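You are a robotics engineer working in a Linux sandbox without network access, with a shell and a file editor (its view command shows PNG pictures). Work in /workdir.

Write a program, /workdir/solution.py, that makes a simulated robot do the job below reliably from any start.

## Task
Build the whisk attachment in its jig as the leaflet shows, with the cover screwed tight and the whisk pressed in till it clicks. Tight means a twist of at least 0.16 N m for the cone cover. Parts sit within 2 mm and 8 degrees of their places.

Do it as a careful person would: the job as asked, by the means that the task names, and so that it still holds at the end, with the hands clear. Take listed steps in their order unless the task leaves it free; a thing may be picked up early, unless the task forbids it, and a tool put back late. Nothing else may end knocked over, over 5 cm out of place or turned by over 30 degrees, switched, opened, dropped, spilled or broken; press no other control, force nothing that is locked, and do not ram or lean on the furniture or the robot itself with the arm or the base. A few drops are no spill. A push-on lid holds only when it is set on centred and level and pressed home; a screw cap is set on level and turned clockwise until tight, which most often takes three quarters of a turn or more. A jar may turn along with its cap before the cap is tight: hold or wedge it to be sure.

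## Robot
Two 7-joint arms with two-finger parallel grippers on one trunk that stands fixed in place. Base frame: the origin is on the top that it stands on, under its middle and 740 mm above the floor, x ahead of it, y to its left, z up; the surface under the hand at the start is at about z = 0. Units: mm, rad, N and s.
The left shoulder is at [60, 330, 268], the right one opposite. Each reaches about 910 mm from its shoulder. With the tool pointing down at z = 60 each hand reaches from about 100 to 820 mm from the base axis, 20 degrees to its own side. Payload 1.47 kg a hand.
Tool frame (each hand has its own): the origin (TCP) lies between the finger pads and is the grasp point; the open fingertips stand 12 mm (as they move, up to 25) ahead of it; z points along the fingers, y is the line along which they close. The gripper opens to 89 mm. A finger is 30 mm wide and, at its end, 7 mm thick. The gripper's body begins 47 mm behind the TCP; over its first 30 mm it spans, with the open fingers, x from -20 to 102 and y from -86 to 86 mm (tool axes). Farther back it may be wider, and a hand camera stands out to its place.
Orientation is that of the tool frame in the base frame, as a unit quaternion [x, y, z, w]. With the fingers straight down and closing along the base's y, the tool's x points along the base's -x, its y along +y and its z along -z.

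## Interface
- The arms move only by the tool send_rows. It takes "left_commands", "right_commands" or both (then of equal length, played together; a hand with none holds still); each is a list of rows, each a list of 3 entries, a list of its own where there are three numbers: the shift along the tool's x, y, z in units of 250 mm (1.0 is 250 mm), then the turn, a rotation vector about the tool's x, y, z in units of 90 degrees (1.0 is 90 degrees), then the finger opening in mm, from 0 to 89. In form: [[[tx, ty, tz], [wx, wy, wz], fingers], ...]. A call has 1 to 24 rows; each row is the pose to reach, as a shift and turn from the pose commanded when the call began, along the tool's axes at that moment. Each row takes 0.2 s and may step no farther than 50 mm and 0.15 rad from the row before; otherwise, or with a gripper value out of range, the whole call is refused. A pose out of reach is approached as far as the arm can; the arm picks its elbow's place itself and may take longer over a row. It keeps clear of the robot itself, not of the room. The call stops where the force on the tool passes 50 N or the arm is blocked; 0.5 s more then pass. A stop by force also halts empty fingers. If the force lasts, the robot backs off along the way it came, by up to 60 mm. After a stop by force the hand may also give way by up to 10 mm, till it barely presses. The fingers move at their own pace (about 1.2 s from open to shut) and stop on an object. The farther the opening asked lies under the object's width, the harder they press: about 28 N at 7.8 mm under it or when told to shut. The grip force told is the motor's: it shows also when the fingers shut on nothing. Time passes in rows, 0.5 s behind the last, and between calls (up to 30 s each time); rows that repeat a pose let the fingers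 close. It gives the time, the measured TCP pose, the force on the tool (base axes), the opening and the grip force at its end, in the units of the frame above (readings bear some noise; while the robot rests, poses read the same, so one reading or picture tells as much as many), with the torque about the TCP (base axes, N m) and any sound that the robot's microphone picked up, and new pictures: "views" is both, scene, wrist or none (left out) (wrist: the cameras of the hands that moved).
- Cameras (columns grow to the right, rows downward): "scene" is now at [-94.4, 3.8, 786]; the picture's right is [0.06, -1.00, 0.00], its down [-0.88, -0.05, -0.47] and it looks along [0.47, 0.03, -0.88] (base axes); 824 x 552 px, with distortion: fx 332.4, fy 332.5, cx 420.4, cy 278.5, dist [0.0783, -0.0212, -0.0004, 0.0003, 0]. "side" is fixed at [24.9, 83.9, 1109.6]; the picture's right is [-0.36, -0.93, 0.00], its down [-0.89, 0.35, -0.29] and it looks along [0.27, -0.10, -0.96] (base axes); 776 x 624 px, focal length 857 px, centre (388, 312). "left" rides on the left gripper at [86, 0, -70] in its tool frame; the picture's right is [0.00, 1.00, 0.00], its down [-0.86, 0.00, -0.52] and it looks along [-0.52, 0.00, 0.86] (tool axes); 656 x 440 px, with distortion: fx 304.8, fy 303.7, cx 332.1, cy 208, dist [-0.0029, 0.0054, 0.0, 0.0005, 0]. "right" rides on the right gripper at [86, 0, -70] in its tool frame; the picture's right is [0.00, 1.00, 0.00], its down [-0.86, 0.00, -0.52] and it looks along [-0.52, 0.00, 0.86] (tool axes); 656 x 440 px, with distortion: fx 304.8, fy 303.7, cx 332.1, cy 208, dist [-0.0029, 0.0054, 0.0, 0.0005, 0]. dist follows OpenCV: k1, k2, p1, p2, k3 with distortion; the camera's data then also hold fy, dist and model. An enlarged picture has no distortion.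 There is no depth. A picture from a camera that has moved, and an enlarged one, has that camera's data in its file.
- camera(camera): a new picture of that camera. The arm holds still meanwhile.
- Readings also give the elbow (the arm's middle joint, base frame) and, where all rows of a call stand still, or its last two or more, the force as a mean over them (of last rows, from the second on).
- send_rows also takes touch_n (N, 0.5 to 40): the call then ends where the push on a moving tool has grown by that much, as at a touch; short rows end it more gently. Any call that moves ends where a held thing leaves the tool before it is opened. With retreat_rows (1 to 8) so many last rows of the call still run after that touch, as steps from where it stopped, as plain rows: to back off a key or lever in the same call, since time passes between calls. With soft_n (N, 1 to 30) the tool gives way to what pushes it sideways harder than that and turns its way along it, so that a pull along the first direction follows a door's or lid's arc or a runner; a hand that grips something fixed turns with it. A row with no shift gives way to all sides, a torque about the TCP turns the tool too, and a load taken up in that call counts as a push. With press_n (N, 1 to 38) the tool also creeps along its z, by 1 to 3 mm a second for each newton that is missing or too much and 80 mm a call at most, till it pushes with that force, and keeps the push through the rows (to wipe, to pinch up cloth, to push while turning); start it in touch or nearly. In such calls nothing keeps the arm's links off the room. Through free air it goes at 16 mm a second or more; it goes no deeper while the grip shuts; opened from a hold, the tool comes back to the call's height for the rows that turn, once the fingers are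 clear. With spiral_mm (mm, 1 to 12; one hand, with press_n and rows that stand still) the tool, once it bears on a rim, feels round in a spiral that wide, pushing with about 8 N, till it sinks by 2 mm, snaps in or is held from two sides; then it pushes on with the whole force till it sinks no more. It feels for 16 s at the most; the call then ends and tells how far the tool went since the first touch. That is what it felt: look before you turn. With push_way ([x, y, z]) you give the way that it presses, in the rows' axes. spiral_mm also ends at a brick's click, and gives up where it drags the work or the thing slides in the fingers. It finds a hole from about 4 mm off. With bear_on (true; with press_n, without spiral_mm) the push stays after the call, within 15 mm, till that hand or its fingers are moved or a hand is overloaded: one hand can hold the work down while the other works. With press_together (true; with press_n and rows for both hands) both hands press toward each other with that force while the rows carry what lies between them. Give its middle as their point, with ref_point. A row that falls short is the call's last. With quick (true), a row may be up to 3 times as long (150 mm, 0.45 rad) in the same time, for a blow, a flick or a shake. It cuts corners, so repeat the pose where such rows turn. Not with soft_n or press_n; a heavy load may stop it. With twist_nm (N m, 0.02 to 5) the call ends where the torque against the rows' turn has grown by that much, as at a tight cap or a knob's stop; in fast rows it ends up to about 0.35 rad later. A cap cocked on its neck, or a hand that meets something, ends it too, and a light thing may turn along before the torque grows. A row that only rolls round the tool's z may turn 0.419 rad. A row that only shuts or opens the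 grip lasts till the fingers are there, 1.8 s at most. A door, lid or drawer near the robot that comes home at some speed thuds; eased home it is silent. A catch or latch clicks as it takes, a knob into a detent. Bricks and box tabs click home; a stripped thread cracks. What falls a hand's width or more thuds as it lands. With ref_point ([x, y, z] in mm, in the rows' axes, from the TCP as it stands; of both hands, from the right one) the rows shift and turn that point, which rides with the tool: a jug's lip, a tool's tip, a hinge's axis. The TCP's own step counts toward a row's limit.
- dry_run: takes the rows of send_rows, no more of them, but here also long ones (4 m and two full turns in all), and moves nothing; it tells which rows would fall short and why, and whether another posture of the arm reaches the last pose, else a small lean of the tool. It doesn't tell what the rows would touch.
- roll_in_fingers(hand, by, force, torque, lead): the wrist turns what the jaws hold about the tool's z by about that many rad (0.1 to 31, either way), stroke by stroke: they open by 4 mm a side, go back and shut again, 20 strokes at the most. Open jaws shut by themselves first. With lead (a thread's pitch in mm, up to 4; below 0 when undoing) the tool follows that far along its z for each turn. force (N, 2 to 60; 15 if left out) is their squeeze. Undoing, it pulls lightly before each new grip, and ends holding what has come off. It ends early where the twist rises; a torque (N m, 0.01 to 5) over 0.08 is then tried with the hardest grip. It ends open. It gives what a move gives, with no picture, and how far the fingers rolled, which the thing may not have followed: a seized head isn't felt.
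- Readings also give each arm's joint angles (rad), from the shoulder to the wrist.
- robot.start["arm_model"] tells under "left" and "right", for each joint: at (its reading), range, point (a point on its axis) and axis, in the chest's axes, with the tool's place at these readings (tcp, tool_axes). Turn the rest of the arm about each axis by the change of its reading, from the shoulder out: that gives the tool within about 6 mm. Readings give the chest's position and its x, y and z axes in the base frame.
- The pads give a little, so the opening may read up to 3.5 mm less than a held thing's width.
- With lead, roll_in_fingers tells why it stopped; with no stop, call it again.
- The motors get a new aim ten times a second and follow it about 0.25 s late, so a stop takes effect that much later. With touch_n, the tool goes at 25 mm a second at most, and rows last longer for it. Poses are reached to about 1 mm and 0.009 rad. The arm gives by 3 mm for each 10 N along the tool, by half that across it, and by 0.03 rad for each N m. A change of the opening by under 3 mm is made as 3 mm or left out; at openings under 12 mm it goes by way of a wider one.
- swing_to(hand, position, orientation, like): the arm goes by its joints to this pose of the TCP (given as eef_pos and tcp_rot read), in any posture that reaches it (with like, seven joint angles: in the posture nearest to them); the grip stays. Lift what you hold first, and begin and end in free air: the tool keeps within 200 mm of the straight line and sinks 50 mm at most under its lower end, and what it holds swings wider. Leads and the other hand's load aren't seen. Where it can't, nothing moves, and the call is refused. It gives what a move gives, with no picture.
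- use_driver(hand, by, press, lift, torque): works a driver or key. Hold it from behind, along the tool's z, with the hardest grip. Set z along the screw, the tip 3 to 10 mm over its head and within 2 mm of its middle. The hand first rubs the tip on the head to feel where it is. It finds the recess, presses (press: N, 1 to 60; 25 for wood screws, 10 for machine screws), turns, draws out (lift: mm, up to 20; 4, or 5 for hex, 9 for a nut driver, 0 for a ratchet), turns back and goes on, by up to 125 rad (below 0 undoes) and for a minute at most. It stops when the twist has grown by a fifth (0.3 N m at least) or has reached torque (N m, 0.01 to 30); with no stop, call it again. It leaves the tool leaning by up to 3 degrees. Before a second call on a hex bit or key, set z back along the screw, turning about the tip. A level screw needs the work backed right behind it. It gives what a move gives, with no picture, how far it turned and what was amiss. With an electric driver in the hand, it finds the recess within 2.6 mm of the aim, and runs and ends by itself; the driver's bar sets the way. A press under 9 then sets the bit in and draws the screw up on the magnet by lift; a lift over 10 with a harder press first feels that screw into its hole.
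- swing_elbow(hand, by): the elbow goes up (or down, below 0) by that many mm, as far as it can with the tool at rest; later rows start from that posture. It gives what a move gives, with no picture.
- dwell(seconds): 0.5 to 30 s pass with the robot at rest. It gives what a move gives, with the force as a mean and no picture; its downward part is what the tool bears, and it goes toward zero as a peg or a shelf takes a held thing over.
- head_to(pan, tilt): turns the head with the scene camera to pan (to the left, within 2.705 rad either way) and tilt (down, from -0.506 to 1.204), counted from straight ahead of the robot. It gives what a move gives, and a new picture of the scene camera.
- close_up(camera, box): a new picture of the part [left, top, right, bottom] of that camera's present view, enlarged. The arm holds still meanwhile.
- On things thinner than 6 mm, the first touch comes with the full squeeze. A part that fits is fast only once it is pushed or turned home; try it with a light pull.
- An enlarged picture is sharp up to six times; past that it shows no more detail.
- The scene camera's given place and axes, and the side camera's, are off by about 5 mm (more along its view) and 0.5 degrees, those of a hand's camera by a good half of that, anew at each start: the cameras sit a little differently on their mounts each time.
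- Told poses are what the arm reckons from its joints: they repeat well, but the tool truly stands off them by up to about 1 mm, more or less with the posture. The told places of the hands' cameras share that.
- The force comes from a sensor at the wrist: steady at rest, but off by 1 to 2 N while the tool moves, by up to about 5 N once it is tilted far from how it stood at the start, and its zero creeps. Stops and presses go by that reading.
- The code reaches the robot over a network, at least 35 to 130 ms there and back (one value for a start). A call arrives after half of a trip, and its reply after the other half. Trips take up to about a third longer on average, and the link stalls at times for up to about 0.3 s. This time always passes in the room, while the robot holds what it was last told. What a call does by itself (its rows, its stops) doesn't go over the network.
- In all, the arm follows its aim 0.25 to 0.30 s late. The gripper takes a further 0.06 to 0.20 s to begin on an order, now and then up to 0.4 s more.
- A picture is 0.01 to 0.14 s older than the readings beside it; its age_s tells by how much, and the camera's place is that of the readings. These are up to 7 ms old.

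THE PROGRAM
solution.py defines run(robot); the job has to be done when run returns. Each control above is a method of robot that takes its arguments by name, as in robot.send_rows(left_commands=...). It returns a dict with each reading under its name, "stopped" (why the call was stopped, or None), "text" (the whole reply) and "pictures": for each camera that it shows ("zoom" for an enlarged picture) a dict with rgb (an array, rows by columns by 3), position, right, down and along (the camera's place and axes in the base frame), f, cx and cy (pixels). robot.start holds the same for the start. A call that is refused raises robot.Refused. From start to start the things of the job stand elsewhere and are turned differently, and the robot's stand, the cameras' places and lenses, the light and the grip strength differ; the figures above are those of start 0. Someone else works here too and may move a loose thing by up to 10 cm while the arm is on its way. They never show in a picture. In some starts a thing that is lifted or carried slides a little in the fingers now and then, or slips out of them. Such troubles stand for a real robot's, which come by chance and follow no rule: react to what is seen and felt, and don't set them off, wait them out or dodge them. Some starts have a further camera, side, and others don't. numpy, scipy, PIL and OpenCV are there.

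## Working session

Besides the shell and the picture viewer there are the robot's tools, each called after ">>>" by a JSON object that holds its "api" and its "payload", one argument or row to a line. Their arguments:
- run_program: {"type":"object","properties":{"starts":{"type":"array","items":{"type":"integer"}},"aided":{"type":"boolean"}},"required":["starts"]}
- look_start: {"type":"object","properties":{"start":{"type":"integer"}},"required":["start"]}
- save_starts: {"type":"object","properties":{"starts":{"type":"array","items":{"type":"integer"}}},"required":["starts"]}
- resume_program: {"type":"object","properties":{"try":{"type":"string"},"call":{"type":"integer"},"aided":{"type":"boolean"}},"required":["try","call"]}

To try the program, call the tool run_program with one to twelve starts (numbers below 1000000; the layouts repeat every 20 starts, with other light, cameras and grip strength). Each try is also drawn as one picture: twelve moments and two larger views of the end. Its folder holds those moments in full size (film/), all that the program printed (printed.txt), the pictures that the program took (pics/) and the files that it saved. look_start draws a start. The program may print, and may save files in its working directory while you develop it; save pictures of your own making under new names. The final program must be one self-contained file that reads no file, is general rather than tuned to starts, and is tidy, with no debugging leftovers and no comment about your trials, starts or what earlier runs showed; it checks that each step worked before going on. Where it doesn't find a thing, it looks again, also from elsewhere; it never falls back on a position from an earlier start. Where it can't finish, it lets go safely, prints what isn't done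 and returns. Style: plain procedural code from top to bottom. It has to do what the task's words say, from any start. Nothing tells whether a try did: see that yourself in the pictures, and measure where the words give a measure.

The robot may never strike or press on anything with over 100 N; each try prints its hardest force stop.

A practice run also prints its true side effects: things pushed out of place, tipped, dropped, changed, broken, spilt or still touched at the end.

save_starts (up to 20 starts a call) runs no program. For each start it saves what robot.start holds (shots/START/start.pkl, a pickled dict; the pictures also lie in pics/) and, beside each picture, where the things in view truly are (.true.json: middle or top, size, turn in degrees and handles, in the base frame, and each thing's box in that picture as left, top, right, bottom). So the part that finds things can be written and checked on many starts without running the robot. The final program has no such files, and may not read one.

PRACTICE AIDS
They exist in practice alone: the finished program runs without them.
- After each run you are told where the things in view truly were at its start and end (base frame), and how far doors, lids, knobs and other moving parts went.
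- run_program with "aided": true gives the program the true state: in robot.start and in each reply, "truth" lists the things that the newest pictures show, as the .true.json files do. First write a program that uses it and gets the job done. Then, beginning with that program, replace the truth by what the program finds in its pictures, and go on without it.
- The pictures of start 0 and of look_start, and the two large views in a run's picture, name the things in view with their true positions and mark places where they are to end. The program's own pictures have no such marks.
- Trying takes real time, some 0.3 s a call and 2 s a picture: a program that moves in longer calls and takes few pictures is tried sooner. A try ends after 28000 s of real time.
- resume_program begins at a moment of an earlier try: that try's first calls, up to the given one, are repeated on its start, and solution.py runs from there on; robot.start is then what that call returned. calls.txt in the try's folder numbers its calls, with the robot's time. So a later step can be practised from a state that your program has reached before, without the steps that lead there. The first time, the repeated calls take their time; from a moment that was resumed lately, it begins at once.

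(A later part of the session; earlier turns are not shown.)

```bash
cd /workdir; cat dev/src/60_steps.py
```

```text
# ---------------------------------------------------------------- taking things and putting them down

STEEPEST_LEAN = 1.2
FINGER_ROOM = 1.5


def held_pose(hand):
    """Where the held part is now."""
    (position, axes), (offset, rotation) = measured_frame(hand), state[hand]["held"]["pose"]
    return position + axes @ offset, axes @ rotation


def note_held(hand, name, pose):
    position, axes = measured_frame(hand)
    state[hand]["held"] = dict(name=name, pose=((pose[0] - position) @ axes, axes.T @ pose[1]),
                               width=reading(hand, "width"))
    state["last had"][name] = position


def carrying(hand, position, yaw, lean):
    """The hand's pose that brings the middle of the held part's underside to position."""
    pose = np.array([0, 0, 0, yaw, lean])
    return np.r_[position - tool_axes(pose) @ state[hand]["held"]["pose"][0], yaw, lean]


def upright_lean(hand):
    """The lean at which the held part stands upright.  One held crosswise counts as taken from its far end."""
    axis = state[hand]["held"]["pose"][1][:, 2]
    return np.arctan2(axis[0], -axis[2]) if abs(axis[1]) < 0.3 else -QUARTER


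def sideways_yaws(hand, point):
    """Yaws at which the wrist stays high while the fingers lean far over."""
    return azimuth(hand, point) + SIDE[hand] * np.radians([115, 95, 75, 135])


def whisk_yaws(hand):
    """The yaws at which this hand has room to hold the whisk upright over the jig."""
    spot = state["jig"][0]
    poses = [np.r_[spot + spin(yaw) @ [20, 0, 100], yaw, 1.45] for yaw in sideways_yaws(hand, spot)]
    return [pose[3] for pose in poses
            if arm_room(hand, pose) > 20 and clearance(hand_points(pose, 40), state["furniture"]) > 20]


def holds_on(thing):
    """The ways to have the thing between the fingers, each with its price.  A hold gives a height on the thing and
    its width there, how far that point lies from the middle of the fingertips' end (edge: along the tool's x; depth:
    behind it), the fingers' turn from closing across the thing, their lean, and how far they may stay short (play).
    A fallen thing is best taken at the fingers' far edge, so that it can be set on its foot."""
    part, holds = PARTS[thing["name"]], []
    leans = {0: 0, -0.2: 60, -0.4: 65, 0.4: 70, -0.7: 75, 0.7: 80, 0.95: 120, STEEPEST_LEAN: 220}
    if upright(thing["pose"]):
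        edges = [(lean, np.clip(-30 * lean, -13, 10), price) for lean, price in leans.items()]
        return [dict(height=part["hold"], width=part["width"], edge=edge, depth=0, turn=0, lean=lean, play=2.5,
                     price=price) for lean, edge, price in edges + [(-0.5, -9, 100), (-0.7, -9, 110)]]
    for rank, (height, width) in enumerate(part["waists"]):
        holds.append(dict(height=height, width=width, turn=0, price=40 * rank ** 2, play=min(6, width / 5),
                          edge=min(height, 11) - 15, depth=min(7, 2 + width / 5)))
    if thing["name"] == "whisk":
        holds = [dict(hold, depth=4 + hold["width"] / 5, play=hold["play"] + 2) for hold in holds]
    else:
        leans = {-0.45: 0, -0.3: 20, -0.15: 40, 0: 60, 0.4: 150, 0.8: 200}
        for turn in np.arange(1, 8) * TURN / 16 if thing["name"] in SAME_AT_BOTH_ENDS else [QUARTER]:
            width = abs(np.cos(turn)) * holds[0]["width"] + np.sin(turn) * part["height"]
            if abs(thing["pose"][1][2, 2]) < 0.25:
                holds.append(dict(holds[0], height=part["height"] / 2, width=width, edge=-7 - 3 * np.sin(turn) ** 4,
                                  turn=turn, price=260 + 60 * abs(np.sin(2 * turn))))
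    return [dict(hold, lean=lean, price=hold["price"] + price) for hold in holds for lean, price in leans.items()]


def grasp_pose(thing, hold, yaw, blocks):
    """Where the hand takes the thing, and how far it had to keep over that for the bench and what lies low on it."""
    pose, point = np.array([0, 0, 0, yaw, hold["lean"]]), along(thing["pose"], hold["height"])
    pose[:3] = point - tool_axes(pose) @ [hold["edge"], 0, tip_reach(hold["width"]) - hold["depth"]]
    points = np.vstack([hand_points(pose, hold["width"] + more) for more in (0, 14)])
    lift = max(0, lift_needed(points, blocks[blocks[:, 3] < point[2] + 1], 1) + 1.4)
    return raised(pose, lift), lift


def grasp_yaws(thing, hold):
    """A yaw at which the fingers close across the thing, and the step to the next such yaw.  A cup that is upside
    down is taken with its lugs aslant: they are then neither under the fingers nor on the bench when it is turned."""
    position, rotation = thing["pose"]
    if askew(thing["pose"]):
        return bearing_of(-rotation[:, 2]) + hold["turn"], TURN / 2
    if thing["name"] == "cup" and lying(thing["pose"]):
        return bearing_of(rotation[:, 0]) + TURN / 8, QUARTER
    return azimuth(nearer_hand(position), position), TURN / 20


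def grasp_choices(thing):
    """The ways to take the thing, the best first."""
    middle, blocks, choices = middle_of(thing["name"], thing["pose"]), obstacles(but=thing), []
    blocks = blocks[gaps(middle[None], blocks)[0] < 290]
    for hand, hold in itertools.product(SIDE, holds_on(thing)):
        toll = np.linalg.norm(middle[:2] - SHOULDER[hand]) / 10 + hold["price"]
        toll += 150 * (thing["name"] == "whisk" and not whisk_yaws(hand))
        for yaw in wrist_yaws(hand, middle, *grasp_yaws(thing, hold)):
            pose, lift = grasp_pose(thing, hold, yaw, blocks)
            room, axis = arm_room(hand, pose), pointing(thing["name"], thing["pose"], -spin(yaw)[:, 0])[1][:, 2]
            backwards = lying(thing["pose"]) and spin(yaw)[:, 0] @ axis > 0.5
            if room < -8 or lift > hold["play"] or ruled_out(hand, pose):
                continue
            cost = (toll + 200 * backwards + max(0, 40 - room) + 8 * max(0, 10 - room)
                    + 4 * abs(yaw - easy_yaw(hand, state["jig"][0])))
            for opening, more in ((hold["width"] + 14, 0), (hold["width"] + 7, 10)):
                gap = min(clearance(hand_points(pose, wide), blocks) for wide in (opening, hold["width"]))
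                more += 4 * max(0, 10 - gap) + 500 * (gap < FINGER_ROOM) + 60 * max(0, -gap)
                choices.append(dict(cost=cost + more, gap=gap, hand=hand, pose=pose, opening=opening, hold=hold))
    return sorted(choices, key=lambda choice: choice["cost"])


def first_to_take(thing):
    """The thing itself or, where others lie on the jig or leave the fingers no room, the one to put aside first."""
    others = [(other, discs(other["name"], other["pose"])) for other in state["loose"] if other is not thing]
    jig, own, chain = np.array([[*state["jig"][0][:2], 58, 0]]), discs(thing["name"], thing["pose"]), []
    thing = next((other for other, blocks in others
                  if apart(blocks, jig) < 0 or other["name"] == "whisk" and apart(blocks, own) < 15), thing)
    while thing and len(chain) < 3:
        choices, own = grasp_choices(thing), discs(thing["name"], thing["pose"])
        chain.append((choices[0]["gap"] if choices else -99, thing))
        others = [(other, blocks) for other, blocks in others if other is not thing]
        if choices:
            points = hand_points(choices[0]["pose"], choices[0]["opening"])
            thing = next((other for other, blocks in others if clearance(points, blocks) < FINGER_ROOM), None)
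        else:
            thing = next((other for other, blocks in others if apart(blocks, own) < 30), None)
    return max(chain, key=first)[1]


def best_grasp(robot, thing):
    """The best way to take the thing that the robot says it can reach, if there is one."""
    refusals = sum(len(state[hand]["out of reach"]) for hand in SIDE)
    for choice in grasp_choices(thing):
        if sum(len(state[hand]["out of reach"]) for hand in SIDE) > refusals + 25:
            break
        park(robot, OTHER[choice["hand"]])
        if in_reach(robot, choice["hand"], choice["pose"], choice["opening"]):
            return choice
    return None


def choose_grasp(robot, thing):
    """How to take the thing.  Where no way seems open, it is first measured from where an arm has room."""
    spot = middle_of(thing["name"], thing["pose"])
    choice, hand = best_grasp(robot, thing), nearer_hand(spot)
    if choice is None:
        poses = [lifted_clear(hand, np.r_[(spot + spin(yaw) @ [back, 0, 0])[:2], 150, yaw, 0], OPEN, 30)
                 for back in (50, -50, -140) for yaw in wrist_yaws(hand, spot, 0, TURN / 12)]
        park(robot, OTHER[hand])
        travel(robot, hand, max(poses, key=lambda pose: min(arm_room(hand, pose), 25) - pose[2] / 10), OPEN, rest=3)
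        inspect(robot, hand, thing)
        choice = best_grasp(robot, thing)
    if choice is None:
        state["looked in vain"].append((thing["name"], spot))
        raise Trouble(f"no hand reaches the {thing['name']}")
    return choice["hand"], choice["pose"], choice["opening"], choice["hold"], choice["gap"]


def part_view(robot, hand, name, pose, margin):
    """A picture from the hand of the place where a part should be, with the fitted parts that may hide it."""
    part = PARTS[name]
    span = min(part["height"], 90)
    view = hand_view(robot, hand, along(pose, span / 2), part["radius"] + 0.3 * span + margin)
    view["solids"] = [(thing["name"], thing["pose"]) for thing in state["fitted"] if thing["pose"] is not pose
                      and np.linalg.norm(thing["pose"][0][:2] - pose[0][:2]) < 80]
    return view


def inspect(robot, hand, thing):
    """Measures the loose thing from close by, standing or not."""
    name, spot = thing["name"], middle_of(thing["name"], thing["pose"])
    view = part_view(robot, hand, name, thing["pose"], 14)
    if name == "whisk":
        merit, pose = search_whisk(view, spot, bearing_of(thing["pose"][1][:, 2]), obstacles(but=thing))
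        pose, _ = fit(view, name, pose, rise=1, lean=0.01)
    else:
        floor = spot[2] - middle_of(name, resting(name, 0 * spot, 0, QUARTER - tilt(thing["pose"][1])))[2]
        merit, pose = search_closely(view, name, [np.r_[spot[:2], floor * (floor > 3)]], 14, thing)
        if merit < 0.8:
            known, share = locate(view, name, thing["pose"], 10, rise=1, lean=0.05)
            merit, pose = max((merit, pose), (merit_of(view, name, known) + 0.2 * (share > 0.9), known), key=first)
    if merit < 0.5:
        state["looked in vain"].append((name, spot))
        state["last had"].setdefault(name, spot)
        raise Trouble(f"the {name} isn't where it was seen")
    thing["pose"] = pointing(name, pose, thing["pose"][1][:, 2])


def viewpoint(hand, hover, opening, thing):
    """The pose over the thing or, where the fitted parts hide it from there, the least turned one that shows it."""
    spot = middle_of(thing["name"], thing["pose"])
    stack = np.vstack([np.zeros((0, 4))] + [discs(other["name"], other["pose"]) for other in state["fitted"]])
    yaws = sorted(wrist_yaws(hand, spot, hover[3], 0.6), key=lambda yaw: abs(yaw - hover[3]))
    for pose in [hover] + [lifted_clear(hand, np.r_[spot[:2], hover[2], yaw, 0], opening, 10) for yaw in yaws[1:5]]:
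        if clearance(np.linspace(spot, pose[:3] + tool_axes(pose) @ CAMERA_SPOT, 20)[4:], stack) > 6:
            return pose
    return hover


def grip(robot, hand, name, found, height, width):
    """Shuts the fingers on the part, which they draw into their middle."""
    opening = width - PARTS[name]["squeeze"] if "squeeze" in PARTS[name] else SHUT
    send(robot, hand, still(opening))
    if opening and reading(hand, "grasp_force") < 1:
        send(robot, hand, still(opening + 5))
        send(robot, hand, still(opening - 0.7))
    if not width - 4 < reading(hand, "width") < width + 8:
        let_go(robot, hand)
        raise Trouble(f"the fingers didn't shut on the {name}")
    position, axes = measured_frame(hand)
    drawn = found[0] + axes[:, 1] * ((position - along(found, height)) @ axes[:, 1])
    note_held(hand, name, pointing(name, (drawn, found[1]), axes[:, 0]))


def let_go(robot, hand):
    """Opens the fingers a little and lifts them off."""
    state[hand]["held"] = None
    send(robot, hand, still(min(reading(hand, "width") + 4.5, OPEN)))
    move(robot, hand, [raised(here(hand), 8)], step=8)
    send(robot, hand, still(min(reading(hand, "width") + 5, OPEN), 1))


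def gauge_height(robot, hand, pose):
    """Touches the bench with the open fingertips, and sets them truly as high over it as the pose has them."""
    tips = hand_points(pose, reading(hand, "width"))[:, 2].min()
    move(robot, hand, [raised(pose, -tips - 2.5)], step=2, touch_n=3)
    move(robot, hand, [raised(here(hand), max(0, min(tips, pose[2] + 0.5 - here(hand)[2])))], step=2.5, rest=1)


def take(robot, wanted):
    """Takes the loose thing, or else what is in its way, after a look from close by.  What lies in the cup is taken
    as deep as the rim lets the fingers go.  Gives the hand and the name."""
    for _ in range(4):
        thing = first_to_take(wanted)
        name, (hand, pose, opening, hold, gap) = thing["name"], choose_grasp(robot, thing)
        top, before = discs(name, thing["pose"])[:, 3].max(), thing["pose"][1][:, 2]
        hover = raised(pose, top + 24 - hand_points(pose, opening)[:, 2].min())
        hover = lifted_clear(hand, hover, opening, 10)
        look = viewpoint(hand, hover, opening, thing)
        travel(robot, hand, look, opening)
        inspect(robot, hand, thing)
        if look is not hover:
            travel(robot, hand, hover, opening)
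        (yaw, period), blocks = grasp_yaws(thing, hold), obstacles(but=thing)
        turn = wrap(yaw - pose[3], period)
        pose, lift = grasp_pose(thing, hold, pose[3] + turn, blocks)
        if (thing["pose"][1][:, 2] @ before > 0.93 and abs(turn) < 0.4 and lift < hold["play"] + 1
                and clearance(hand_points(pose, opening), blocks) > min(0, gap - 2)):
            break
    else:
        raise Trouble(f"the fingers have no room at the {name}")
    near = raised(pose, min(top, pose[2] + 10) + 5 - hand_points(pose, opening)[:, 2].min())
    near = lifted_clear(hand, near, opening, 3)
    if not move(robot, hand, [np.r_[pose[:2], here(hand)[2] - 8, pose[3:]], near], step=20):
        move(robot, hand, [pose], step=5, touch_n=4)
    if here(hand)[2] > pose[2] + 2.5:
        state[hand]["out of reach"].append(pose)
        in_cup = np.linalg.norm((middle_of(name, thing["pose"]) - state["jig"][0])[:2]) < 20
        if not in_cup or hand_points(here(hand), opening)[:, 2].min() > top - 4:
            raise Trouble(f"the fingers didn't get down to the {name}")
    if upright(thing["pose"]) and hold["height"] < 6 and hold["lean"] == 0:
        gauge_height(robot, hand, pose)
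    grip(robot, hand, name, thing["pose"], hold["height"], hold["width"])
    state.update(loose=[other for other in state["loose"] if other is not thing], untouched=False)
    return hand, name


def check_held(robot, hand):
    """Measures how the part sits in the fingers, where it may have slid or tipped."""
< truncated lines 273-398 >
..."] * 0.7)
    view = hand_view(robot, hand, np.r_[jig[0][:2], top[2]], 34)
    if things[0]["name"] == "planet" and locate(view, "planet", things[0]["pose"], 2.5)[1] < 0.6:
        follow_planets(view, things)
    seen = False
    for thing in things:
        view["solids"] = [(other["name"], other["pose"]) for other in state["fitted"] if other is not thing]
        view["solids"].append((held["name"], held_pose(hand)))
        guess = (np.r_[thing["pose"][0][:2], PARTS[thing["name"]]["seat"]], spin(heading(thing["pose"][1])))
        pose, share = locate(view, thing["name"], guess, 3, rise=1.5)
        seen = seen or share > 0.25
        if share > 0.35:
            thing["pose"] = pose
    if not seen:
        raise Trouble(f"the {things[0]['name']} isn't in its place")


def mean_angle(angles, folds):
    return np.angle(np.exp(1j * folds * np.array(angles)).sum()) / folds


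def place_of(hand, name):
    """Where the part goes: the middle of its underside, and the heading it needs (None, if any will do)."""
    jig, seat = state[hand]["jig"], PARTS[name]["seat"]
    if name == "cup":
        return np.r_[jig[0][:2], seat], heading(jig[1]) + QUARTER
    poses = [thing["pose"] for thing in mates(name)]
    if name == "planet":
        sun, carrier = poses
        taken = [thing["pose"][0][:2] for thing in state["fitted"] if thing["name"] == "planet"]
        pins = [(carrier[0] + carrier[1] @ spot)[:2] for spot in PIN_SPOTS]
        pin = min((pin for pin in pins if all(np.linalg.norm(pin - spot) > 8 for spot in taken)),
                  key=lambda pin: abs(wrap(bearing_of(pin - carrier[0][:2]) - heading(jig[1]) - 1)))
        return np.r_[pin, seat], 2 * bearing_of(pin - sun[0][:2]) - heading(sun[1]) + TURN / 24
    middle = np.mean([along(pose, PARTS[thing["name"]]["height"]) for pose, thing in zip(poses, mates(name))], 0)
    angles = [bearing_of(pose[0] - middle) for pose in poses]
    turn = None
    if name == "ring gear":
        turn = mean_angle([angle + (heading(pose[1]) - angle) / 3 for angle, pose in zip(angles, poses)], 36)
    if name == "spindle":
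        turn = mean_angle(angles, 3)
    return np.r_[middle[:2], seat], turn


def fitting_yaw(hand, name, spot, turn, near):
    """The hand's yaw for fitting the held part, as near as can be to the given one."""
    if turn is None:
        return near
    now = heading(tool_axes([0, 0, 0, 0, upright_lean(hand)]) @ state[hand]["held"]["pose"][1])
    yaws = wrist_yaws(hand, spot, turn - now, TURN / PARTS[name]["folds"])
    if name == "planet":
        slant = np.abs(wrap(yaws - bearing_of(spot - last_fitted("carrier")["pose"][0]), TURN / 2))
        yaws = yaws[np.abs(slant - np.radians(50)) <= np.radians(15.1)]
    return yaws[np.abs(yaws - near).argmin()]


def line_up(robot, hand, turned):
    """Brings the held part beside its place, measures both, and takes it over the place.  The hand stands so much
    turned from its easiest yaw.  Gives its pose with the part seated."""
    name, width = state[hand]["held"]["name"], reading(hand, "width")
    spot, turn = place_of(hand, name)
    yaw = fitting_yaw(hand, name, spot, turn, easy_yaw(hand, spot) + SIDE[hand] * turned)
    back = spin(yaw) @ [max(35, PARTS[name]["radius"] + 16), 0, 0]
    look = carrying(hand, np.r_[spot[:2], stack_top() + 12] + back, yaw, 0)
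    travel(robot, hand, lifted_clear(hand, look, width, 6))
    check_held(robot, hand)
    if abs(upright_lean(hand)) > 0.2:
        raise Trouble(f"the {name} has tipped in the fingers")
    measure_mates(robot, hand)
    spot, turn = place_of(hand, name)
    lean = upright_lean(hand) if abs(upright_lean(hand)) > 0.06 else 0
    seated = carrying(hand, spot, fitting_yaw(hand, name, spot, turn, yaw), lean)
    over = raised(seated, stack_top() + 4 - spot[2])
    stopped = move(robot, hand, [np.r_[over[:2], here(hand)[2], over[3:]], over], step=20, rest=2)
    if stopped:
        raise Trouble(stopped)
    return seated


def lower(robot, hand, seated):
    """Lowers the held part into its place, feeling for the way in where it catches.  Says whether it went in."""
    part = PARTS[state[hand]["held"]["name"]]
    goal = raised(seated, part.get("release", part["seat"] - 1.5) - part["seat"])
    depth = seated[2] + part.get("release", part.get("thread", part["seat"])) - part["seat"] + 1.8
    depth += 4 * ("squeeze" in part)
    move(robot, hand, [goal], step=3, touch_n=7)
    if here(hand)[2] > depth:
        send(robot, hand, still(state[hand]["opening"], 4), press_n=8, spiral_mm=2)
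    if here(hand)[2] > depth:
        move(robot, hand, [np.r_[here(hand)[:2], goal[2:]]], step=3, touch_n=7)
    return here(hand)[2] <= depth


def look_at_fitted(robot, hand, name, pose):
    """Looks with the empty hand, from a second side if need be, for the part at this pose on the jig.
    Gives where it is (None, if it isn't there) and whether that is its place."""
    top, seen = max(stack_top(), pose[0][2] + PARTS[name]["height"]), None
    nearest = here(hand)[3] if np.linalg.norm(here(hand)[:2] - pose[0][:2]) < 60 else easy_yaw(hand, pose[0])
    for yaw in (nearest, nearest + np.sign(easy_yaw(hand, pose[0]) + SIDE[hand] - nearest)):
        look = np.r_[pose[0][:2], top + 40, yaw, 0] + np.r_[spin(yaw) @ [38, 0, 0], 0, 0]
        if np.linalg.norm(here(hand)[:2] - pose[0][:2]) < 60:
            move(robot, hand, [raised(here(hand), look[2] - here(hand)[2]), look], step=25, rest=2)
        else:
            travel(robot, hand, look, OPEN)
        view = part_view(robot, hand, name, pose, 6)
        for rise in (0, 5):
            found, share = locate(view, name, (pose[0] + rise * UP, pose[1]), 3, rise=3, lean=0.03)
            if share > 0.5 and abs(found[0][2] - pose[0][2] - 0.6) < 2 and tilt(found[1]) < 0.11:
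                return found, True
            if share > 0.6:
                seen = found
        if seen is None and name != "cup":
            merit, found = search_closely(view, name, [pose[0]], 10)
            seen = found if merit > 0.6 and tilt(found[1]) < 1.15 else None
    return seen, False


def stroke_seal(robot, hand, pose):
    """Strokes the high side of a seal that is cocked on the spindle's tip down and outward with the shut fingers."""
    slope = UP - pose[1][:, 2] * pose[1][2, 2]
    crest = along(pose, PARTS["seal"]["height"]) + SEAL_RIM * slope / np.linalg.norm(slope)
    level = along(last_fitted("spindle")["pose"], PARTS["spindle"]["height"] + 0.7)
    level = level + SEAL_RIM * spin(bearing_of(slope))[:, 0]
    start, end = (np.r_[point + tip_reach(SHUT) * UP, here(hand)[3], 0] for point in (crest, level))
    start[2] = max(start[2], end[2])
    move(robot, hand, [raised(start, 8)], SHUT, rest=5)
    move(robot, hand, [raised(start, 1), end], step=1.5, touch_n=10)
    move(robot, hand, [raised(here(hand), 8)], step=8)
    send(robot, hand, still(30))


def settle(robot, hand, name, pose):
    """Looks at a part that should be at this pose on the jig, and levels it if it is the seal and cocked.
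    Gives where it is (None, if it isn't there) and whether that is its place."""
    found, sits = look_at_fitted(robot, hand, name, pose)
    for _ in range(3):
        if name == "seal" and found and not sits and tilt(found[1]) > 0.05:
            stroke_seal(robot, hand, found)
            found, sits = look_at_fitted(robot, hand, name, pose)
    return found, sits


def fit_part(robot, hand):
    """Fits the held part and checks that it sits; where it doesn't, it is taken up and tried from another side."""
    name = state[hand]["held"]["name"]
    part = PARTS[name]
    for turned in (0, 0.7, -0.6, 1.4):
        seated = line_up(robot, hand, turned)
        if lower(robot, hand, seated):
            released, (position, rotation) = here(hand), held_pose(hand)
            height = position[2] if name == "cover" else part["seat"]
            let_go(robot, hand)
            found, sits = settle(robot, hand, name, (np.r_[position[:2], height], spin(heading(rotation))))
            if sits:
                note_fitted(name, found)
                return
            if found is None:
                raise Trouble(f"the {name} isn't in its place")
            again = released + np.r_[middle_of(name, found) - middle_of(name, (position, rotation)), 0, 0]
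            if askew(found):
                yaws = wrist_yaws(hand, position, bearing_of(found[1][:, 2]), TURN / 2)
                again[3] = yaws[np.abs(yaws - again[3]).argmin()]
            move(robot, hand, [np.r_[again[:2], here(hand)[2], again[3:]]], part["width"] + 7, step=20, rest=2)
            move(robot, hand, [again], step=4, touch_n=3)
            grip(robot, hand, name, found, part["hold"], part["width"])
        move(robot, hand, [lifted_clear(hand, here(hand), reading(hand, "width"), 6)], step=5)
    raise Trouble(f"the {name} doesn't go in")


def look_in_place(robot, name):
    """Looks whether a part that isn't on the bench has got into its place, or is caught over it.  Says whether so."""
    hand = nearer_hand(state["jig"][0])
    spot, turn = place_of(hand, name)
    park(robot, OTHER[hand])
    found, sits = settle(robot, hand, name, (np.r_[spot[:2], PARTS[name].get("thread", spot[2])], spin(turn or 0)))
    if sits:
        note_fitted(name, found)
    elif found:
        state["loose"].append(dict(name=name, pose=found))
    return bool(found)


def twist_on(robot, hand, zero):
    """Turns the held cover on in small steps while the twist is rising.  Says whether it got tight."""
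    for _ in range(5):
        roll(robot, hand, 0.08, 0.04, SHUT, press_n=5)
        if reading(hand, "wrist_torque")[2] - zero >= TIGHT:
            return True
    return False


def screw_cover(robot):
    """Turns the cover clockwise, stroke by stroke, until it is tight, and looks whether it is down."""
    hand = min(SIDE, key=lambda hand: np.linalg.norm(here(hand)[:2] - state["jig"][0][:2]))
    cover, part = last_fitted("cover"), PARTS["cover"]
    spot, opening, tight = cover["pose"][0], part["width"] + 9, False
    start = azimuth(hand, spot) + np.radians(168 * SIDE[hand] + 145)
    park(robot, OTHER[hand])
    for strokes in range(8):
        height = max(part["seat"], part["thread"] - THREAD_LEAD * state["turned"] / TURN)
        pose = np.r_[spot[:2], height + part["hold"] + tip_reach(part["width"]), start, 0]
        if strokes:
            move(robot, hand, [np.r_[pose[:3], here(hand)[3], 0]], opening)
            roll(robot, hand, here(hand)[3] - start, 0.41, opening)
        else:
            travel(robot, hand, raised(pose, 50), opening)
        if move(robot, hand, [pose], step=5, touch_n=4, rest=1) and here(hand)[2] > pose[2] + 2:
            raise Trouble("the fingers met something on the way to the cover")
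        zero = reading(hand, "wrist_torque")[2]
        send(robot, hand, still(SHUT))
        angle, rate = (5.0, 0.4) if state["turned"] < 6 else (3.5, 0.15)
        stopped = roll(robot, hand, angle, rate, SHUT, press_n=5, twist_nm=0.15)
        tight = (stopped or reading(hand, "wrist_torque")[2] - zero > 0.1) and twist_on(robot, hand, zero)
        state["turned"] += start - here(hand)[3]
        send(robot, hand, still(opening))
        if tight:
            break
    found, sits = look_at_fitted(robot, hand, "cover", (np.r_[spot[:2], part["seat"]], np.eye(3)))
    if not (tight and sits):
        raise Trouble("the cover isn't screwed down tight")
    cover["pose"], state["tight"] = found, True


def press(robot, hand, force):
    """Pushes straight down with that force.  Says whether a click was heard."""
    way = (-UP @ measured_frame(hand)[1]).tolist()
    send(robot, hand, still(state[hand]["opening"], 6), press_n=force, push_way=way)
    return any(sound in str(state["readings"].get("heard")) for sound in ("snap", "click"))


def insert_whisk(robot, hand):
    """Stands the held whisk in the spindle and presses on it until it clicks, or slides in the fingers."""
    spot = place_of(hand, "whisk")[0]
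    for yaw in whisk_yaws(hand):
        beside = np.r_[spot[:2], stack_top() + 10] + spin(yaw) @ [45, 55 * SIDE[hand], 0]
        look = carrying(hand, beside, yaw, upright_lean(hand))
        if in_reach(robot, hand, look, SHUT):
            break
    else:
        raise Trouble("the hand can't hold the whisk over the spindle")
    for _ in range(3):
        travel(robot, hand, look)
        check_whisk(robot, hand)
        check_held(robot, hand)
        measure_mates(robot, hand)
        seated = carrying(hand, place_of(hand, "whisk")[0], yaw, upright_lean(hand))
        move(robot, hand, [raised(seated, 22), raised(seated, 15)], step=20, rest=2)
        move(robot, hand, [raised(seated, -4)], step=2, touch_n=3)
        if here(hand)[2] > seated[2] + 5:
            way = (-UP @ measured_frame(hand)[1]).tolist()
            send(robot, hand, still(SHUT, 4), press_n=8, spiral_mm=3, push_way=way)
            move(robot, hand, [np.r_[here(hand)[:2], seated[2] - 4, seated[3:]]], step=2, touch_n=3)
        if here(hand)[2] < seated[2] + 5:
            break
        move(robot, hand, [raised(here(hand), 12)], step=4)
    else:
        raise Trouble("the whisk doesn't go in")
    check_whisk(robot, hand)
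    touching, (position, rotation) = here(hand), held_pose(hand)
    for force in (14, 20, 23, 26, 30):
        state["clicked"] = press(robot, hand, force)
        if state["clicked"] or here(hand)[2] < touching[2] - 4:
            break
    pose = (np.r_[position[:2], PARTS["whisk"]["seat"]], spin(heading(rotation)))
    state["fitted"].append(dict(name="whisk", pose=pose))
    state[hand]["held"] = None
    move(robot, hand, [np.r_[touching[:2], here(hand)[2] + 1, touching[3:]]], 40, rest=3)
    clear = raised(touching, 4)
    move(robot, hand, [clear, clear, clear - np.r_[75 * tool_axes(clear)[:, 2], 0, 0]], step=15, rest=2)
    found, share = locate(part_view(robot, hand, "whisk", pose, 4), "whisk", pose, 3, rise=3, lean=0.03)
    if share < 0.5 or abs(found[0][2] - pose[0][2]) > 4 or tilt(found[1]) > 0.12:
        state["fitted"].pop()
        state["clicked"] = False
        raise Trouble("the whisk doesn't stand in the spindle")
    last_fitted("whisk")["pose"] = found


def press_whisk_from_above(robot):
    """Takes the top of the whisk's balloon between the fingertips and presses on it until it clicks."""
    hand = min(SIDE, key=lambda hand: np.linalg.norm(here(hand)[:2] - state["jig"][0][:2]))
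    spot = place_of(hand, "whisk")[0]
    top = np.r_[spot + UP * (PARTS["whisk"]["height"] + tip_reach(16)), easy_yaw(hand, spot), 0]
    park(robot, OTHER[hand])
    travel(robot, hand, raised(top, 15), 16)
    move(robot, hand, [raised(top, -12)], step=2, touch_n=3)
    state["clicked"] = any(press(robot, hand, force) for force in (14, 22, 28, 34))
    move(robot, hand, [here(hand)], 36, rest=2)
    move(robot, hand, [raised(top, 25)], step=8)
    if not state["clicked"]:
        raise Trouble("the whisk didn't click")
```

```bash
cd /workdir; cat dev/src/70_job.py; cat dev/replay.py; ls runs/058_start268 | grep -v -E "^(fit|state)" | head -40
```

```text
# ---------------------------------------------------------------- the job

MOST_TROUBLES = 14


def begin(robot):
    state.clear()
    state.update({"readings": robot.start, "jig": None, "pan": 0.0, "furniture": np.zeros((0, 4)), "loose": [],
                  "fitted": [], "looked in vain": [], "surveyed": False, "whisk moved": False, "turned": 0.0,
                  "untouched": False, "last had": {}, "tight": False, "clicked": False, "head error": np.zeros(3)})
    for hand in SIDE:
        picture = robot.start["pictures"][hand]
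        state[hand] = dict(yaw=0.0, opening=OPEN, mount=np.zeros(6), jig=None, held=None,
                           size=np.array(picture["rgb"].shape[1::-1], float),
                           lens=dict(focal=np.full(2, picture["f"]), centre=np.array([picture["cx"], picture["cy"]])))
        state[hand]["out of reach"] = []


def found_again(robot, name):
    """Looks for a part that got lost while it was handled: in its place, on the jig and where it was lost.
    Says whether there is such a part and it was found."""
    if name == "whisk" or name not in missing_parts() or name not in state["last had"]:
        return False
    return look_in_place(robot, name) or any(look_closely(robot, name, centre)
                                             for centre in (state["jig"][0], state["last had"][name]))


def seek(robot, name):
    """Looks for a part that the head's camera didn't show: all round, and under the whisk."""
    may_hide = loose_ones("whisk") and not state["whisk moved"]
    if (name in state["last had"] or not may_hide) and look_around(robot, name):
        return
    if not may_hide:
        state["looked in vain"] = []
        raise Trouble(f"the {name} is nowhere to be seen")
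    hand, taken = take(robot, loose_ones("whisk")[0])
    put_down(robot, hand)
    state["whisk moved"] = taken == "whisk"


def next_part(robot, name):
    """Fits the next part, or sets down anew what is in its way or wasn't taken as fitting needs."""
    thing = min(loose_ones(name), key=lambda thing: np.linalg.norm(thing["pose"][0] - state["jig"][0]))
    hand, taken = take(robot, thing)
    lean = upright_lean(hand)
    if taken == name != "whisk" and abs(lean) < 0.12:
        fit_part(robot, hand)
    elif taken == name == "whisk" and 1.3 < lean < 1.65 and reading(hand, "width") < 20 and whisk_yaws(hand):
        insert_whisk(robot, hand)
    else:
        put_down(robot, hand)


def next_step(robot):
    for hand in SIDE:
        if state[hand]["held"]:
            put_down(robot, hand)
    wanted = ORDER[len(state["fitted"]):][:1]
    if not state["surveyed"] or (wanted and not loose_ones(wanted[0]) and not state["untouched"]):
        survey(robot)
    if len(state["fitted"]) > ORDER.index("cover") and not state["tight"]:
        screw_cover(robot)
    elif not wanted:
        press_whisk_from_above(robot)
    elif found_again(robot, wanted[0]):
        print(f"The {wanted[0]} is found again.")
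    elif loose_ones(wanted[0]):
        next_part(robot, wanted[0])
    else:
        seek(robot, wanted[0])


def finish(robot):
    """Lets go of what a hand still holds, takes both hands clear and says what isn't done."""
    for hand in SIDE:
        try:
            if state[hand]["held"]:
                put_down(robot, hand)
        except (Trouble, robot.Refused):
            move(robot, hand, [raised(here(hand), -here(hand)[2])], step=8, touch_n=3)
            let_go(robot, hand)
        try:
            park(robot, hand)
        except (Trouble, robot.Refused) as trouble:
            print(f"The {hand} hand isn't parked: {trouble}")
    undone = ([f"fit the {name}" for name in ORDER[len(state["fitted"]):]]
              + ["screw the cover tight"] * (not state["tight"]) + ["click the whisk in"] * (not state["clicked"]))
    print("Not done: " + ", ".join(undone) if undone else "Done: the cover is tight and the whisk has clicked in.")


def work(robot):
    troubles = 0
    for _ in range(60):
        if state["clicked"] or troubles == MOST_TROUBLES:
            break
        try:
            next_step(robot)
        except (Trouble, robot.Refused) as trouble:
            print(f"Looking again: {trouble}")
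            troubles += 1
            state["surveyed"] = False
    finish(robot)


def run(robot):
    begin(robot)
    work(robot)
import pickle,glob,cv2,json,os,numpy as np,functools,sys,time
src=''.join(open(f).read() for f in sorted(glob.glob('/workdir/dev/src/*.py'))); exec(src)
@functools.lru_cache(None)
def index(d): return [(f,json.load(open(f))) for f in glob.glob(d+'/pics/*zoom.json')]
@functools.lru_cache(None)
def fits(run): return pickle.load(open(glob.glob(f'/workdir/runs/{run}*')[0]+'/fits.pkl','rb'))
def load(run,k):
    d=glob.glob(f'/workdir/runs/{run}*')[0]; r=[r for r in fits(run) if r['k']==k][0]; V=r['view']
    f,j=min(index(d),key=lambda x:abs(x[1]['f']-V['focal'][0])*10+abs(x[1]['cx']-.5-V['centre'][0])+abs(x[1]['cy']-.5-V['centre'][1])+np.linalg.norm(x[1]['position']-V['eye'])+50*np.linalg.norm(x[1]['right']-V['axes'][:,0]))
    A=V['axes']
    v=make_view(dict(rgb=cv2.imread(f[:-4]+'png')[:,:,::-1],right=A[:,0],down=A[:,1],along=A[:,2],position=V['eye'],f=1,cx=0,cy=0)); v.update(V)
    S=sorted(glob.glob(d+'/state_*.pkl'))
    state['jig']=pickle.load(open(S[0],'rb'))['jig'] if S else (np.array([0,0,8.]),np.eye(3))
    return v,r
def overlay(v,name,pose,text='',zoom=1):
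    im=cv2.resize(v['rgb'][:,:,::-1],None,fx=zoom,fy=zoom,interpolation=cv2.INTER_CUBIC); e=seen_edges(v,name,pose)
    for a,b in (project(v,e[:,:3]@pose[1].T+pose[0])+.5)*zoom-.5: cv2.circle(im,(int(a*8),int(b*8)),6,(0,255,0),-1,cv2.LINE_AA,3)
    cv2.putText(im,text,(100*zoom,20),0,.6,(0,255,255),2); return im
def montage(ims,n=3,W=520):
    ims=[cv2.resize(i[:,(i.shape[1]-int(i.shape[0]*1.1))//2:][:,:int(i.shape[0]*1.1)],(W,int(W/1.1)),interpolation=cv2.INTER_AREA) for i in ims]
    n=min(n,len(ims))
    while len(ims)%n: ims.append(ims[0]*0)
    cv2.imwrite('/workdir/tmp/m.jpg',np.vstack([np.hstack(ims[k:k+n]) for k in range(0,len(ims),n)]),[1,90])
def P_(pose): return ' '.join(f'{v:.1f}' for v in pose[0]) + f" y{np.degrees(bearing_of(pose[1][:, 2]) if lying(pose) else heading(pose[1])):.1f} t{np.degrees(tilt(pose[1])):.1f}"
def wide(run,call):
    v=pickle.load(open(glob.glob(f'/workdir/runs/{run}*')[0]+f'/wide{call:04d}.pkl','rb')); v['image']=cv2.GaussianBlur(16*np.sqrt(v['rgb'].astype(np.float32)+4),(0,0),1.0); return v
def crop(v,name,pose,h=40,text='',size=400):
    c=middle_of(name,pose); p=project(v,c); z=size/2/(pixels_per_mm(v,c)*h); M=np.array([[z,0,size/2-z*p[0]],[0,z,size/2-z*p[1]]])
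    im=cv2.warpAffine(np.ascontiguousarray(v['rgb'][:,:,::-1]),M,(size,size),flags=cv2.INTER_CUBIC); e=seen_edges(v,name,pose)
    for a,b in project(v,e[:,:3]@pose[1].T+pose[0])@M[:,:2].T+M[:,2]: cv2.circle(im,(int(a*8),int(b*8)),6,(0,255,0),-1,cv2.LINE_AA,3)
    cv2.putText(im,text,(5,20),0,.55,(0,255,255),2); return im
def grid(ims,n=4):
    n=min(n,len(ims))
    while len(ims)%n: ims.append(ims[0]*0)
    cv2.imwrite('/workdir/tmp/m.jpg',np.vstack([np.hstack(ims[k:k+n]) for k in range(0,len(ims),n)]),[1,90])
calls.txt
film
film.png
log.txt
pics
printed.txt
solution.py
wide0030.jpg
wide0030.pkl
wide0050.jpg
wide0050.pkl
wide0078.jpg
wide0078.pkl
wide0129.jpg
wide0129.pkl
wide0151.jpg
wide0151.pkl
wide0167.jpg
wide0167.pkl
wide0389.jpg
wide0389.pkl
wide0404.jpg
wide0404.pkl
wide0420.jpg
wide0420.pkl
wide0453.jpg
wide0453.pkl
wide0464.jpg
wide0464.pkl
wide0474.jpg
wide0474.pkl
wide0483.jpg
wide0483.pkl
wide0492.jpg
wide0492.pkl
wide0501.jpg
wide0501.pkl
wide0510.jpg
wide0510.pkl
wide0519.jpg
```

```bash
cd /workdir; ls runs/058_start268/fit17[0-3]* runs/058_start270/fit15[0-3]* runs/058_start278/fit07[1-4]*; ls runs/058_start268/*.pkl | grep -v wide; python -c "
import cv2,numpy as np
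ims=[cv2.imread(f) for f in ['runs/058_start268/fit172.jpg','runs/058_start270/fit152.jpg','runs/058_start278/fit071.jpg','runs/058_start278/fit073.jpg']]
ims=[cv2.resize(i,(656,440)) for i in ims]
cv2.imwrite('tmp/m.jpg',np.vstack([np.hstack(ims[:2]),np.hstack(ims[2:])]))"; grep -n "cover" -A12 dev/src/10_models.py | sed -n 1,90p
```

```text
runs/058_start268/fit170.jpg
runs/058_start268/fit1700.jpg
runs/058_start268/fit1701.jpg
runs/058_start268/fit1702.jpg
runs/058_start268/fit1703.jpg
runs/058_start268/fit1704.jpg
runs/058_start268/fit1705.jpg
runs/058_start268/fit1706.jpg
runs/058_start268/fit1707.jpg
runs/058_start268/fit1708.jpg
runs/058_start268/fit1709.jpg
runs/058_start268/fit171.jpg
runs/058_start268/fit1710.jpg
runs/058_start268/fit1711.jpg
runs/058_start268/fit1712.jpg
runs/058_start268/fit1713.jpg
runs/058_start268/fit1714.jpg
runs/058_start268/fit1715.jpg
runs/058_start268/fit1716.jpg
runs/058_start268/fit1717.jpg
runs/058_start268/fit1718.jpg
runs/058_start268/fit1719.jpg
runs/058_start268/fit172.jpg
runs/058_start268/fit1720.jpg
runs/058_start268/fit1721.jpg
runs/058_start268/fit1722.jpg
runs/058_start268/fit1723.jpg
runs/058_start268/fit1724.jpg
runs/058_start268/fit1725.jpg
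runs/058_start268/fit1726.jpg
runs/058_start268/fit1727.jpg
runs/058_start268/fit1728.jpg
runs/058_start268/fit1729.jpg
runs/058_start268/fit173.jpg
runs/058_start268/fit1730.jpg
runs/058_start268/fit1731.jpg
runs/058_start268/fit1732.jpg
runs/058_start268/fit1733.jpg
runs/058_start268/fit1734.jpg
runs/058_start268/fit1735.jpg
runs/058_start268/fit1736.jpg
runs/058_start268/fit1737.jpg
runs/058_start268/fit1738.jpg
runs/058_start268/fit1739.jpg
runs/058_start270/fit150.jpg
runs/058_start270/fit1500.jpg
runs/058_start270/fit1501.jpg
runs/058_start270/fit1502.jpg
runs/058_start270/fit1503.jpg
runs/058_start270/fit1504.jpg
runs/058_start270/fit1505.jpg
runs/058_start270/fit1506.jpg
runs/058_start270/fit1507.jpg
runs/058_start270/fit1508.jpg
runs/058_start270/fit1509.jpg
runs/058_start270/fit151.jpg
runs/058_start270/fit1510.jpg
runs/058_start270/fit1511.jpg
runs/058_start270/fit1512.jpg
runs/058_start270/fit1513.jpg
runs/058_start270/fit1514.jpg
runs/058_start270/fit1515.jpg
runs/058_start270/fit1516.jpg
runs/058_start270/fit1517.jpg
runs/058_start270/fit1518.jpg
runs/058_start270/fit1519.jpg
runs/058_start270/fit152.jpg
runs/058_start270/fit1520.jpg
runs/058_start270/fit1521.jpg
runs/058_start270/fit1522.jpg
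runs/058_start270/fit1523.jpg
runs/058_start270/fit1524.jpg
runs/058_start270/fit1525.jpg
runs/058_start270/fit1526.jpg
runs/058_start270/fit1527.jpg
runs/058_start270/fit1528.jpg
runs/058_start270/fit1529.jpg
runs/058_start270/fit153.jpg
runs/058_start270/fit1530.jpg
runs/058_start270/fit1531.jpg
runs/058_start270/fit1532.jpg
runs/058_start270/fit1533.jpg
runs/058_start270/fit1534.jpg
runs/058_start270/fit1535.jpg
runs/058_start270/fit1536.jpg
runs/058_start270/fit1537.jpg
runs/058_start270/fit1538.jpg
runs/058_start270/fit1539.jpg
runs/058_start278/fit071.jpg
runs/058_start278/fit072.jpg
runs/058_start278/fit073.jpg
runs/058_start278/fit074.jpg
runs/058_start268/fits.pkl
runs/058_start268/state_111.pkl
runs/058_start268/state_117.pkl
runs/058_start268/state_139.pkl
runs/058_start268/state_154.pkl
runs/058_start268/state_180.pkl
runs/058_start268/state_196.pkl
runs/058_start268/state_216.pkl
runs/058_start268/state_233.pkl
runs/058_start268/state_251.pkl
runs/058_start268/state_270.pkl
runs/058_start268/state_288.pkl
runs/058_start268/state_305.pkl
runs/058_start268/state_321.pkl
runs/058_start268/state_336.pkl
runs/058_start268/state_353.pkl
runs/058_start268/state_370.pkl
runs/058_start268/state_378.pkl
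runs/058_start268/state_38.pkl
runs/058_start268/state_392.pkl
runs/058_start268/state_408.pkl
runs/058_start268/state_533.pkl
runs/058_start268/state_60.pkl
runs/058_start268/state_645.pkl
runs/058_start268/state_94.pkl
90:    "cover": dict(profile=[(6.55, 0), (29.2, 0), (29.2, 25.4), (15.4, 44.6), (14.4, 51.3), (13.4, 52.3), (6.55, 52.3)],
91-                  rims=[1, 2, 4, 5, 6], sides=[1, 2], folds=0, bulk=[(29.5, 29), (25, 38), (19, 52.3)]),
92-    "seal": dict(profile=washer(6.3, 10.5, 8, 0.72, 1.2, 0.75), sides=[1], folds=0, bulk=[(10.5, 8)]),
93-    "whisk": dict(profile=[(0, 0), (2.5, 0), (2.5, 10), (5.5, 10), (7, 11.5), (7, 43), (5, 45), (0, 45)],
94-                  rims=[1, 4, 5, 6], sides=[1, 4], wires=True, folds=8,
95-                  bulk=[(2.5, 10), (7, 58), (12, 78), (18, 99), (23.5, 145), (17, 159)]),
96-}
97-
98-# usual: how well its edges agree with a picture from afar, standing and fallen; colour: its brightness, redness and
99-# blueness against the bench; slants: the angles of its axis over level at which it can rest when it doesn't stand.
100-LOOKS = {
101-    "cup": dict(usual=(0.68, 0.6), colour=(-0.47, 0.04, 0.0), slants=[-QUARTER, 0]),
102-    "bush": dict(usual=(0.85, 0.7), colour=(0.1, 0.32, -0.53), slants=[0]),
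--
110:    "cover": dict(usual=(0.77, 0.65), colour=(-0.78, 0.02, 0.02), slants=[-QUARTER, 0, -0.52]),
111-    "seal": dict(usual=(0.85, 0.7), colour=(-0.19, 0.85, -0.07), slants=[0]),
112-    "whisk": dict(usual=0.45),
113-}
114-
115-# width: across the fingers; hold: the fingertips' height on it when it stands; waists: (height, width) where it is
116-# taken when it doesn't; squeeze: how far a soft part is pressed; seat: its underside's height when fitted; release:
117-# that height when it is let go, where the fingers need room; thread: that height before it is screwed down.
118-HANDLING = {
119-    "cup": dict(width=52.5, hold=15.2, waists=[(7, 60)], seat=8),
120-    "bush": dict(width=20, hold=4.6, waists=[(4.5, 20)], seat=23.7, release=28.2),
121-    "sun pinion": dict(width=15, hold=20, waists=[(22, 15), (10, 15)], seat=17.7),
122-    "carrier": dict(width=36.7, hold=3.2, waists=[(4, 36.7)], seat=28.6, release=30.5),
--
128:    "cover": dict(width=58.5, hold=11, waists=[(12, 58.5)], seat=23.6, thread=30),
129-    "seal": dict(width=21, squeeze=2.2, hold=2, waists=[(4, 21)], seat=75.9, release=82.5),
130-    "whisk": dict(width=14, waists=[(26, 14), (36, 14), (122, 43)], seat=76),
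131-}
132-
133-PARTS = {name: dict(shape, **LOOKS[name], **HANDLING[name], radius=max(shape["bulk"])[0], height=shape["bulk"][-1][1])
134-         for name, shape in SHAPES.items()}
135-
136-ORDER = ["cup", "bush", "sun pinion", "carrier", "planet", "planet", "planet", "ring gear", "spindle", "spacer",
137:         "bearing", "cover", "seal", "whisk"]
138-SMALL_GEARS = ["sun pinion", "planet"]
139-SAME_AT_BOTH_ENDS = ["bush", "planet", "ring gear", "spacer", "bearing", "seal"]
140-
141-
142-def first(pair):
143-    return pair[0]
144-
145-
146-def spin(angle):
147-    c, s = np.cos(angle), np.sin(angle)
148-    return np.array([[c, -s, 0], [s, c, 0], [0, 0, 1]])
149-
```

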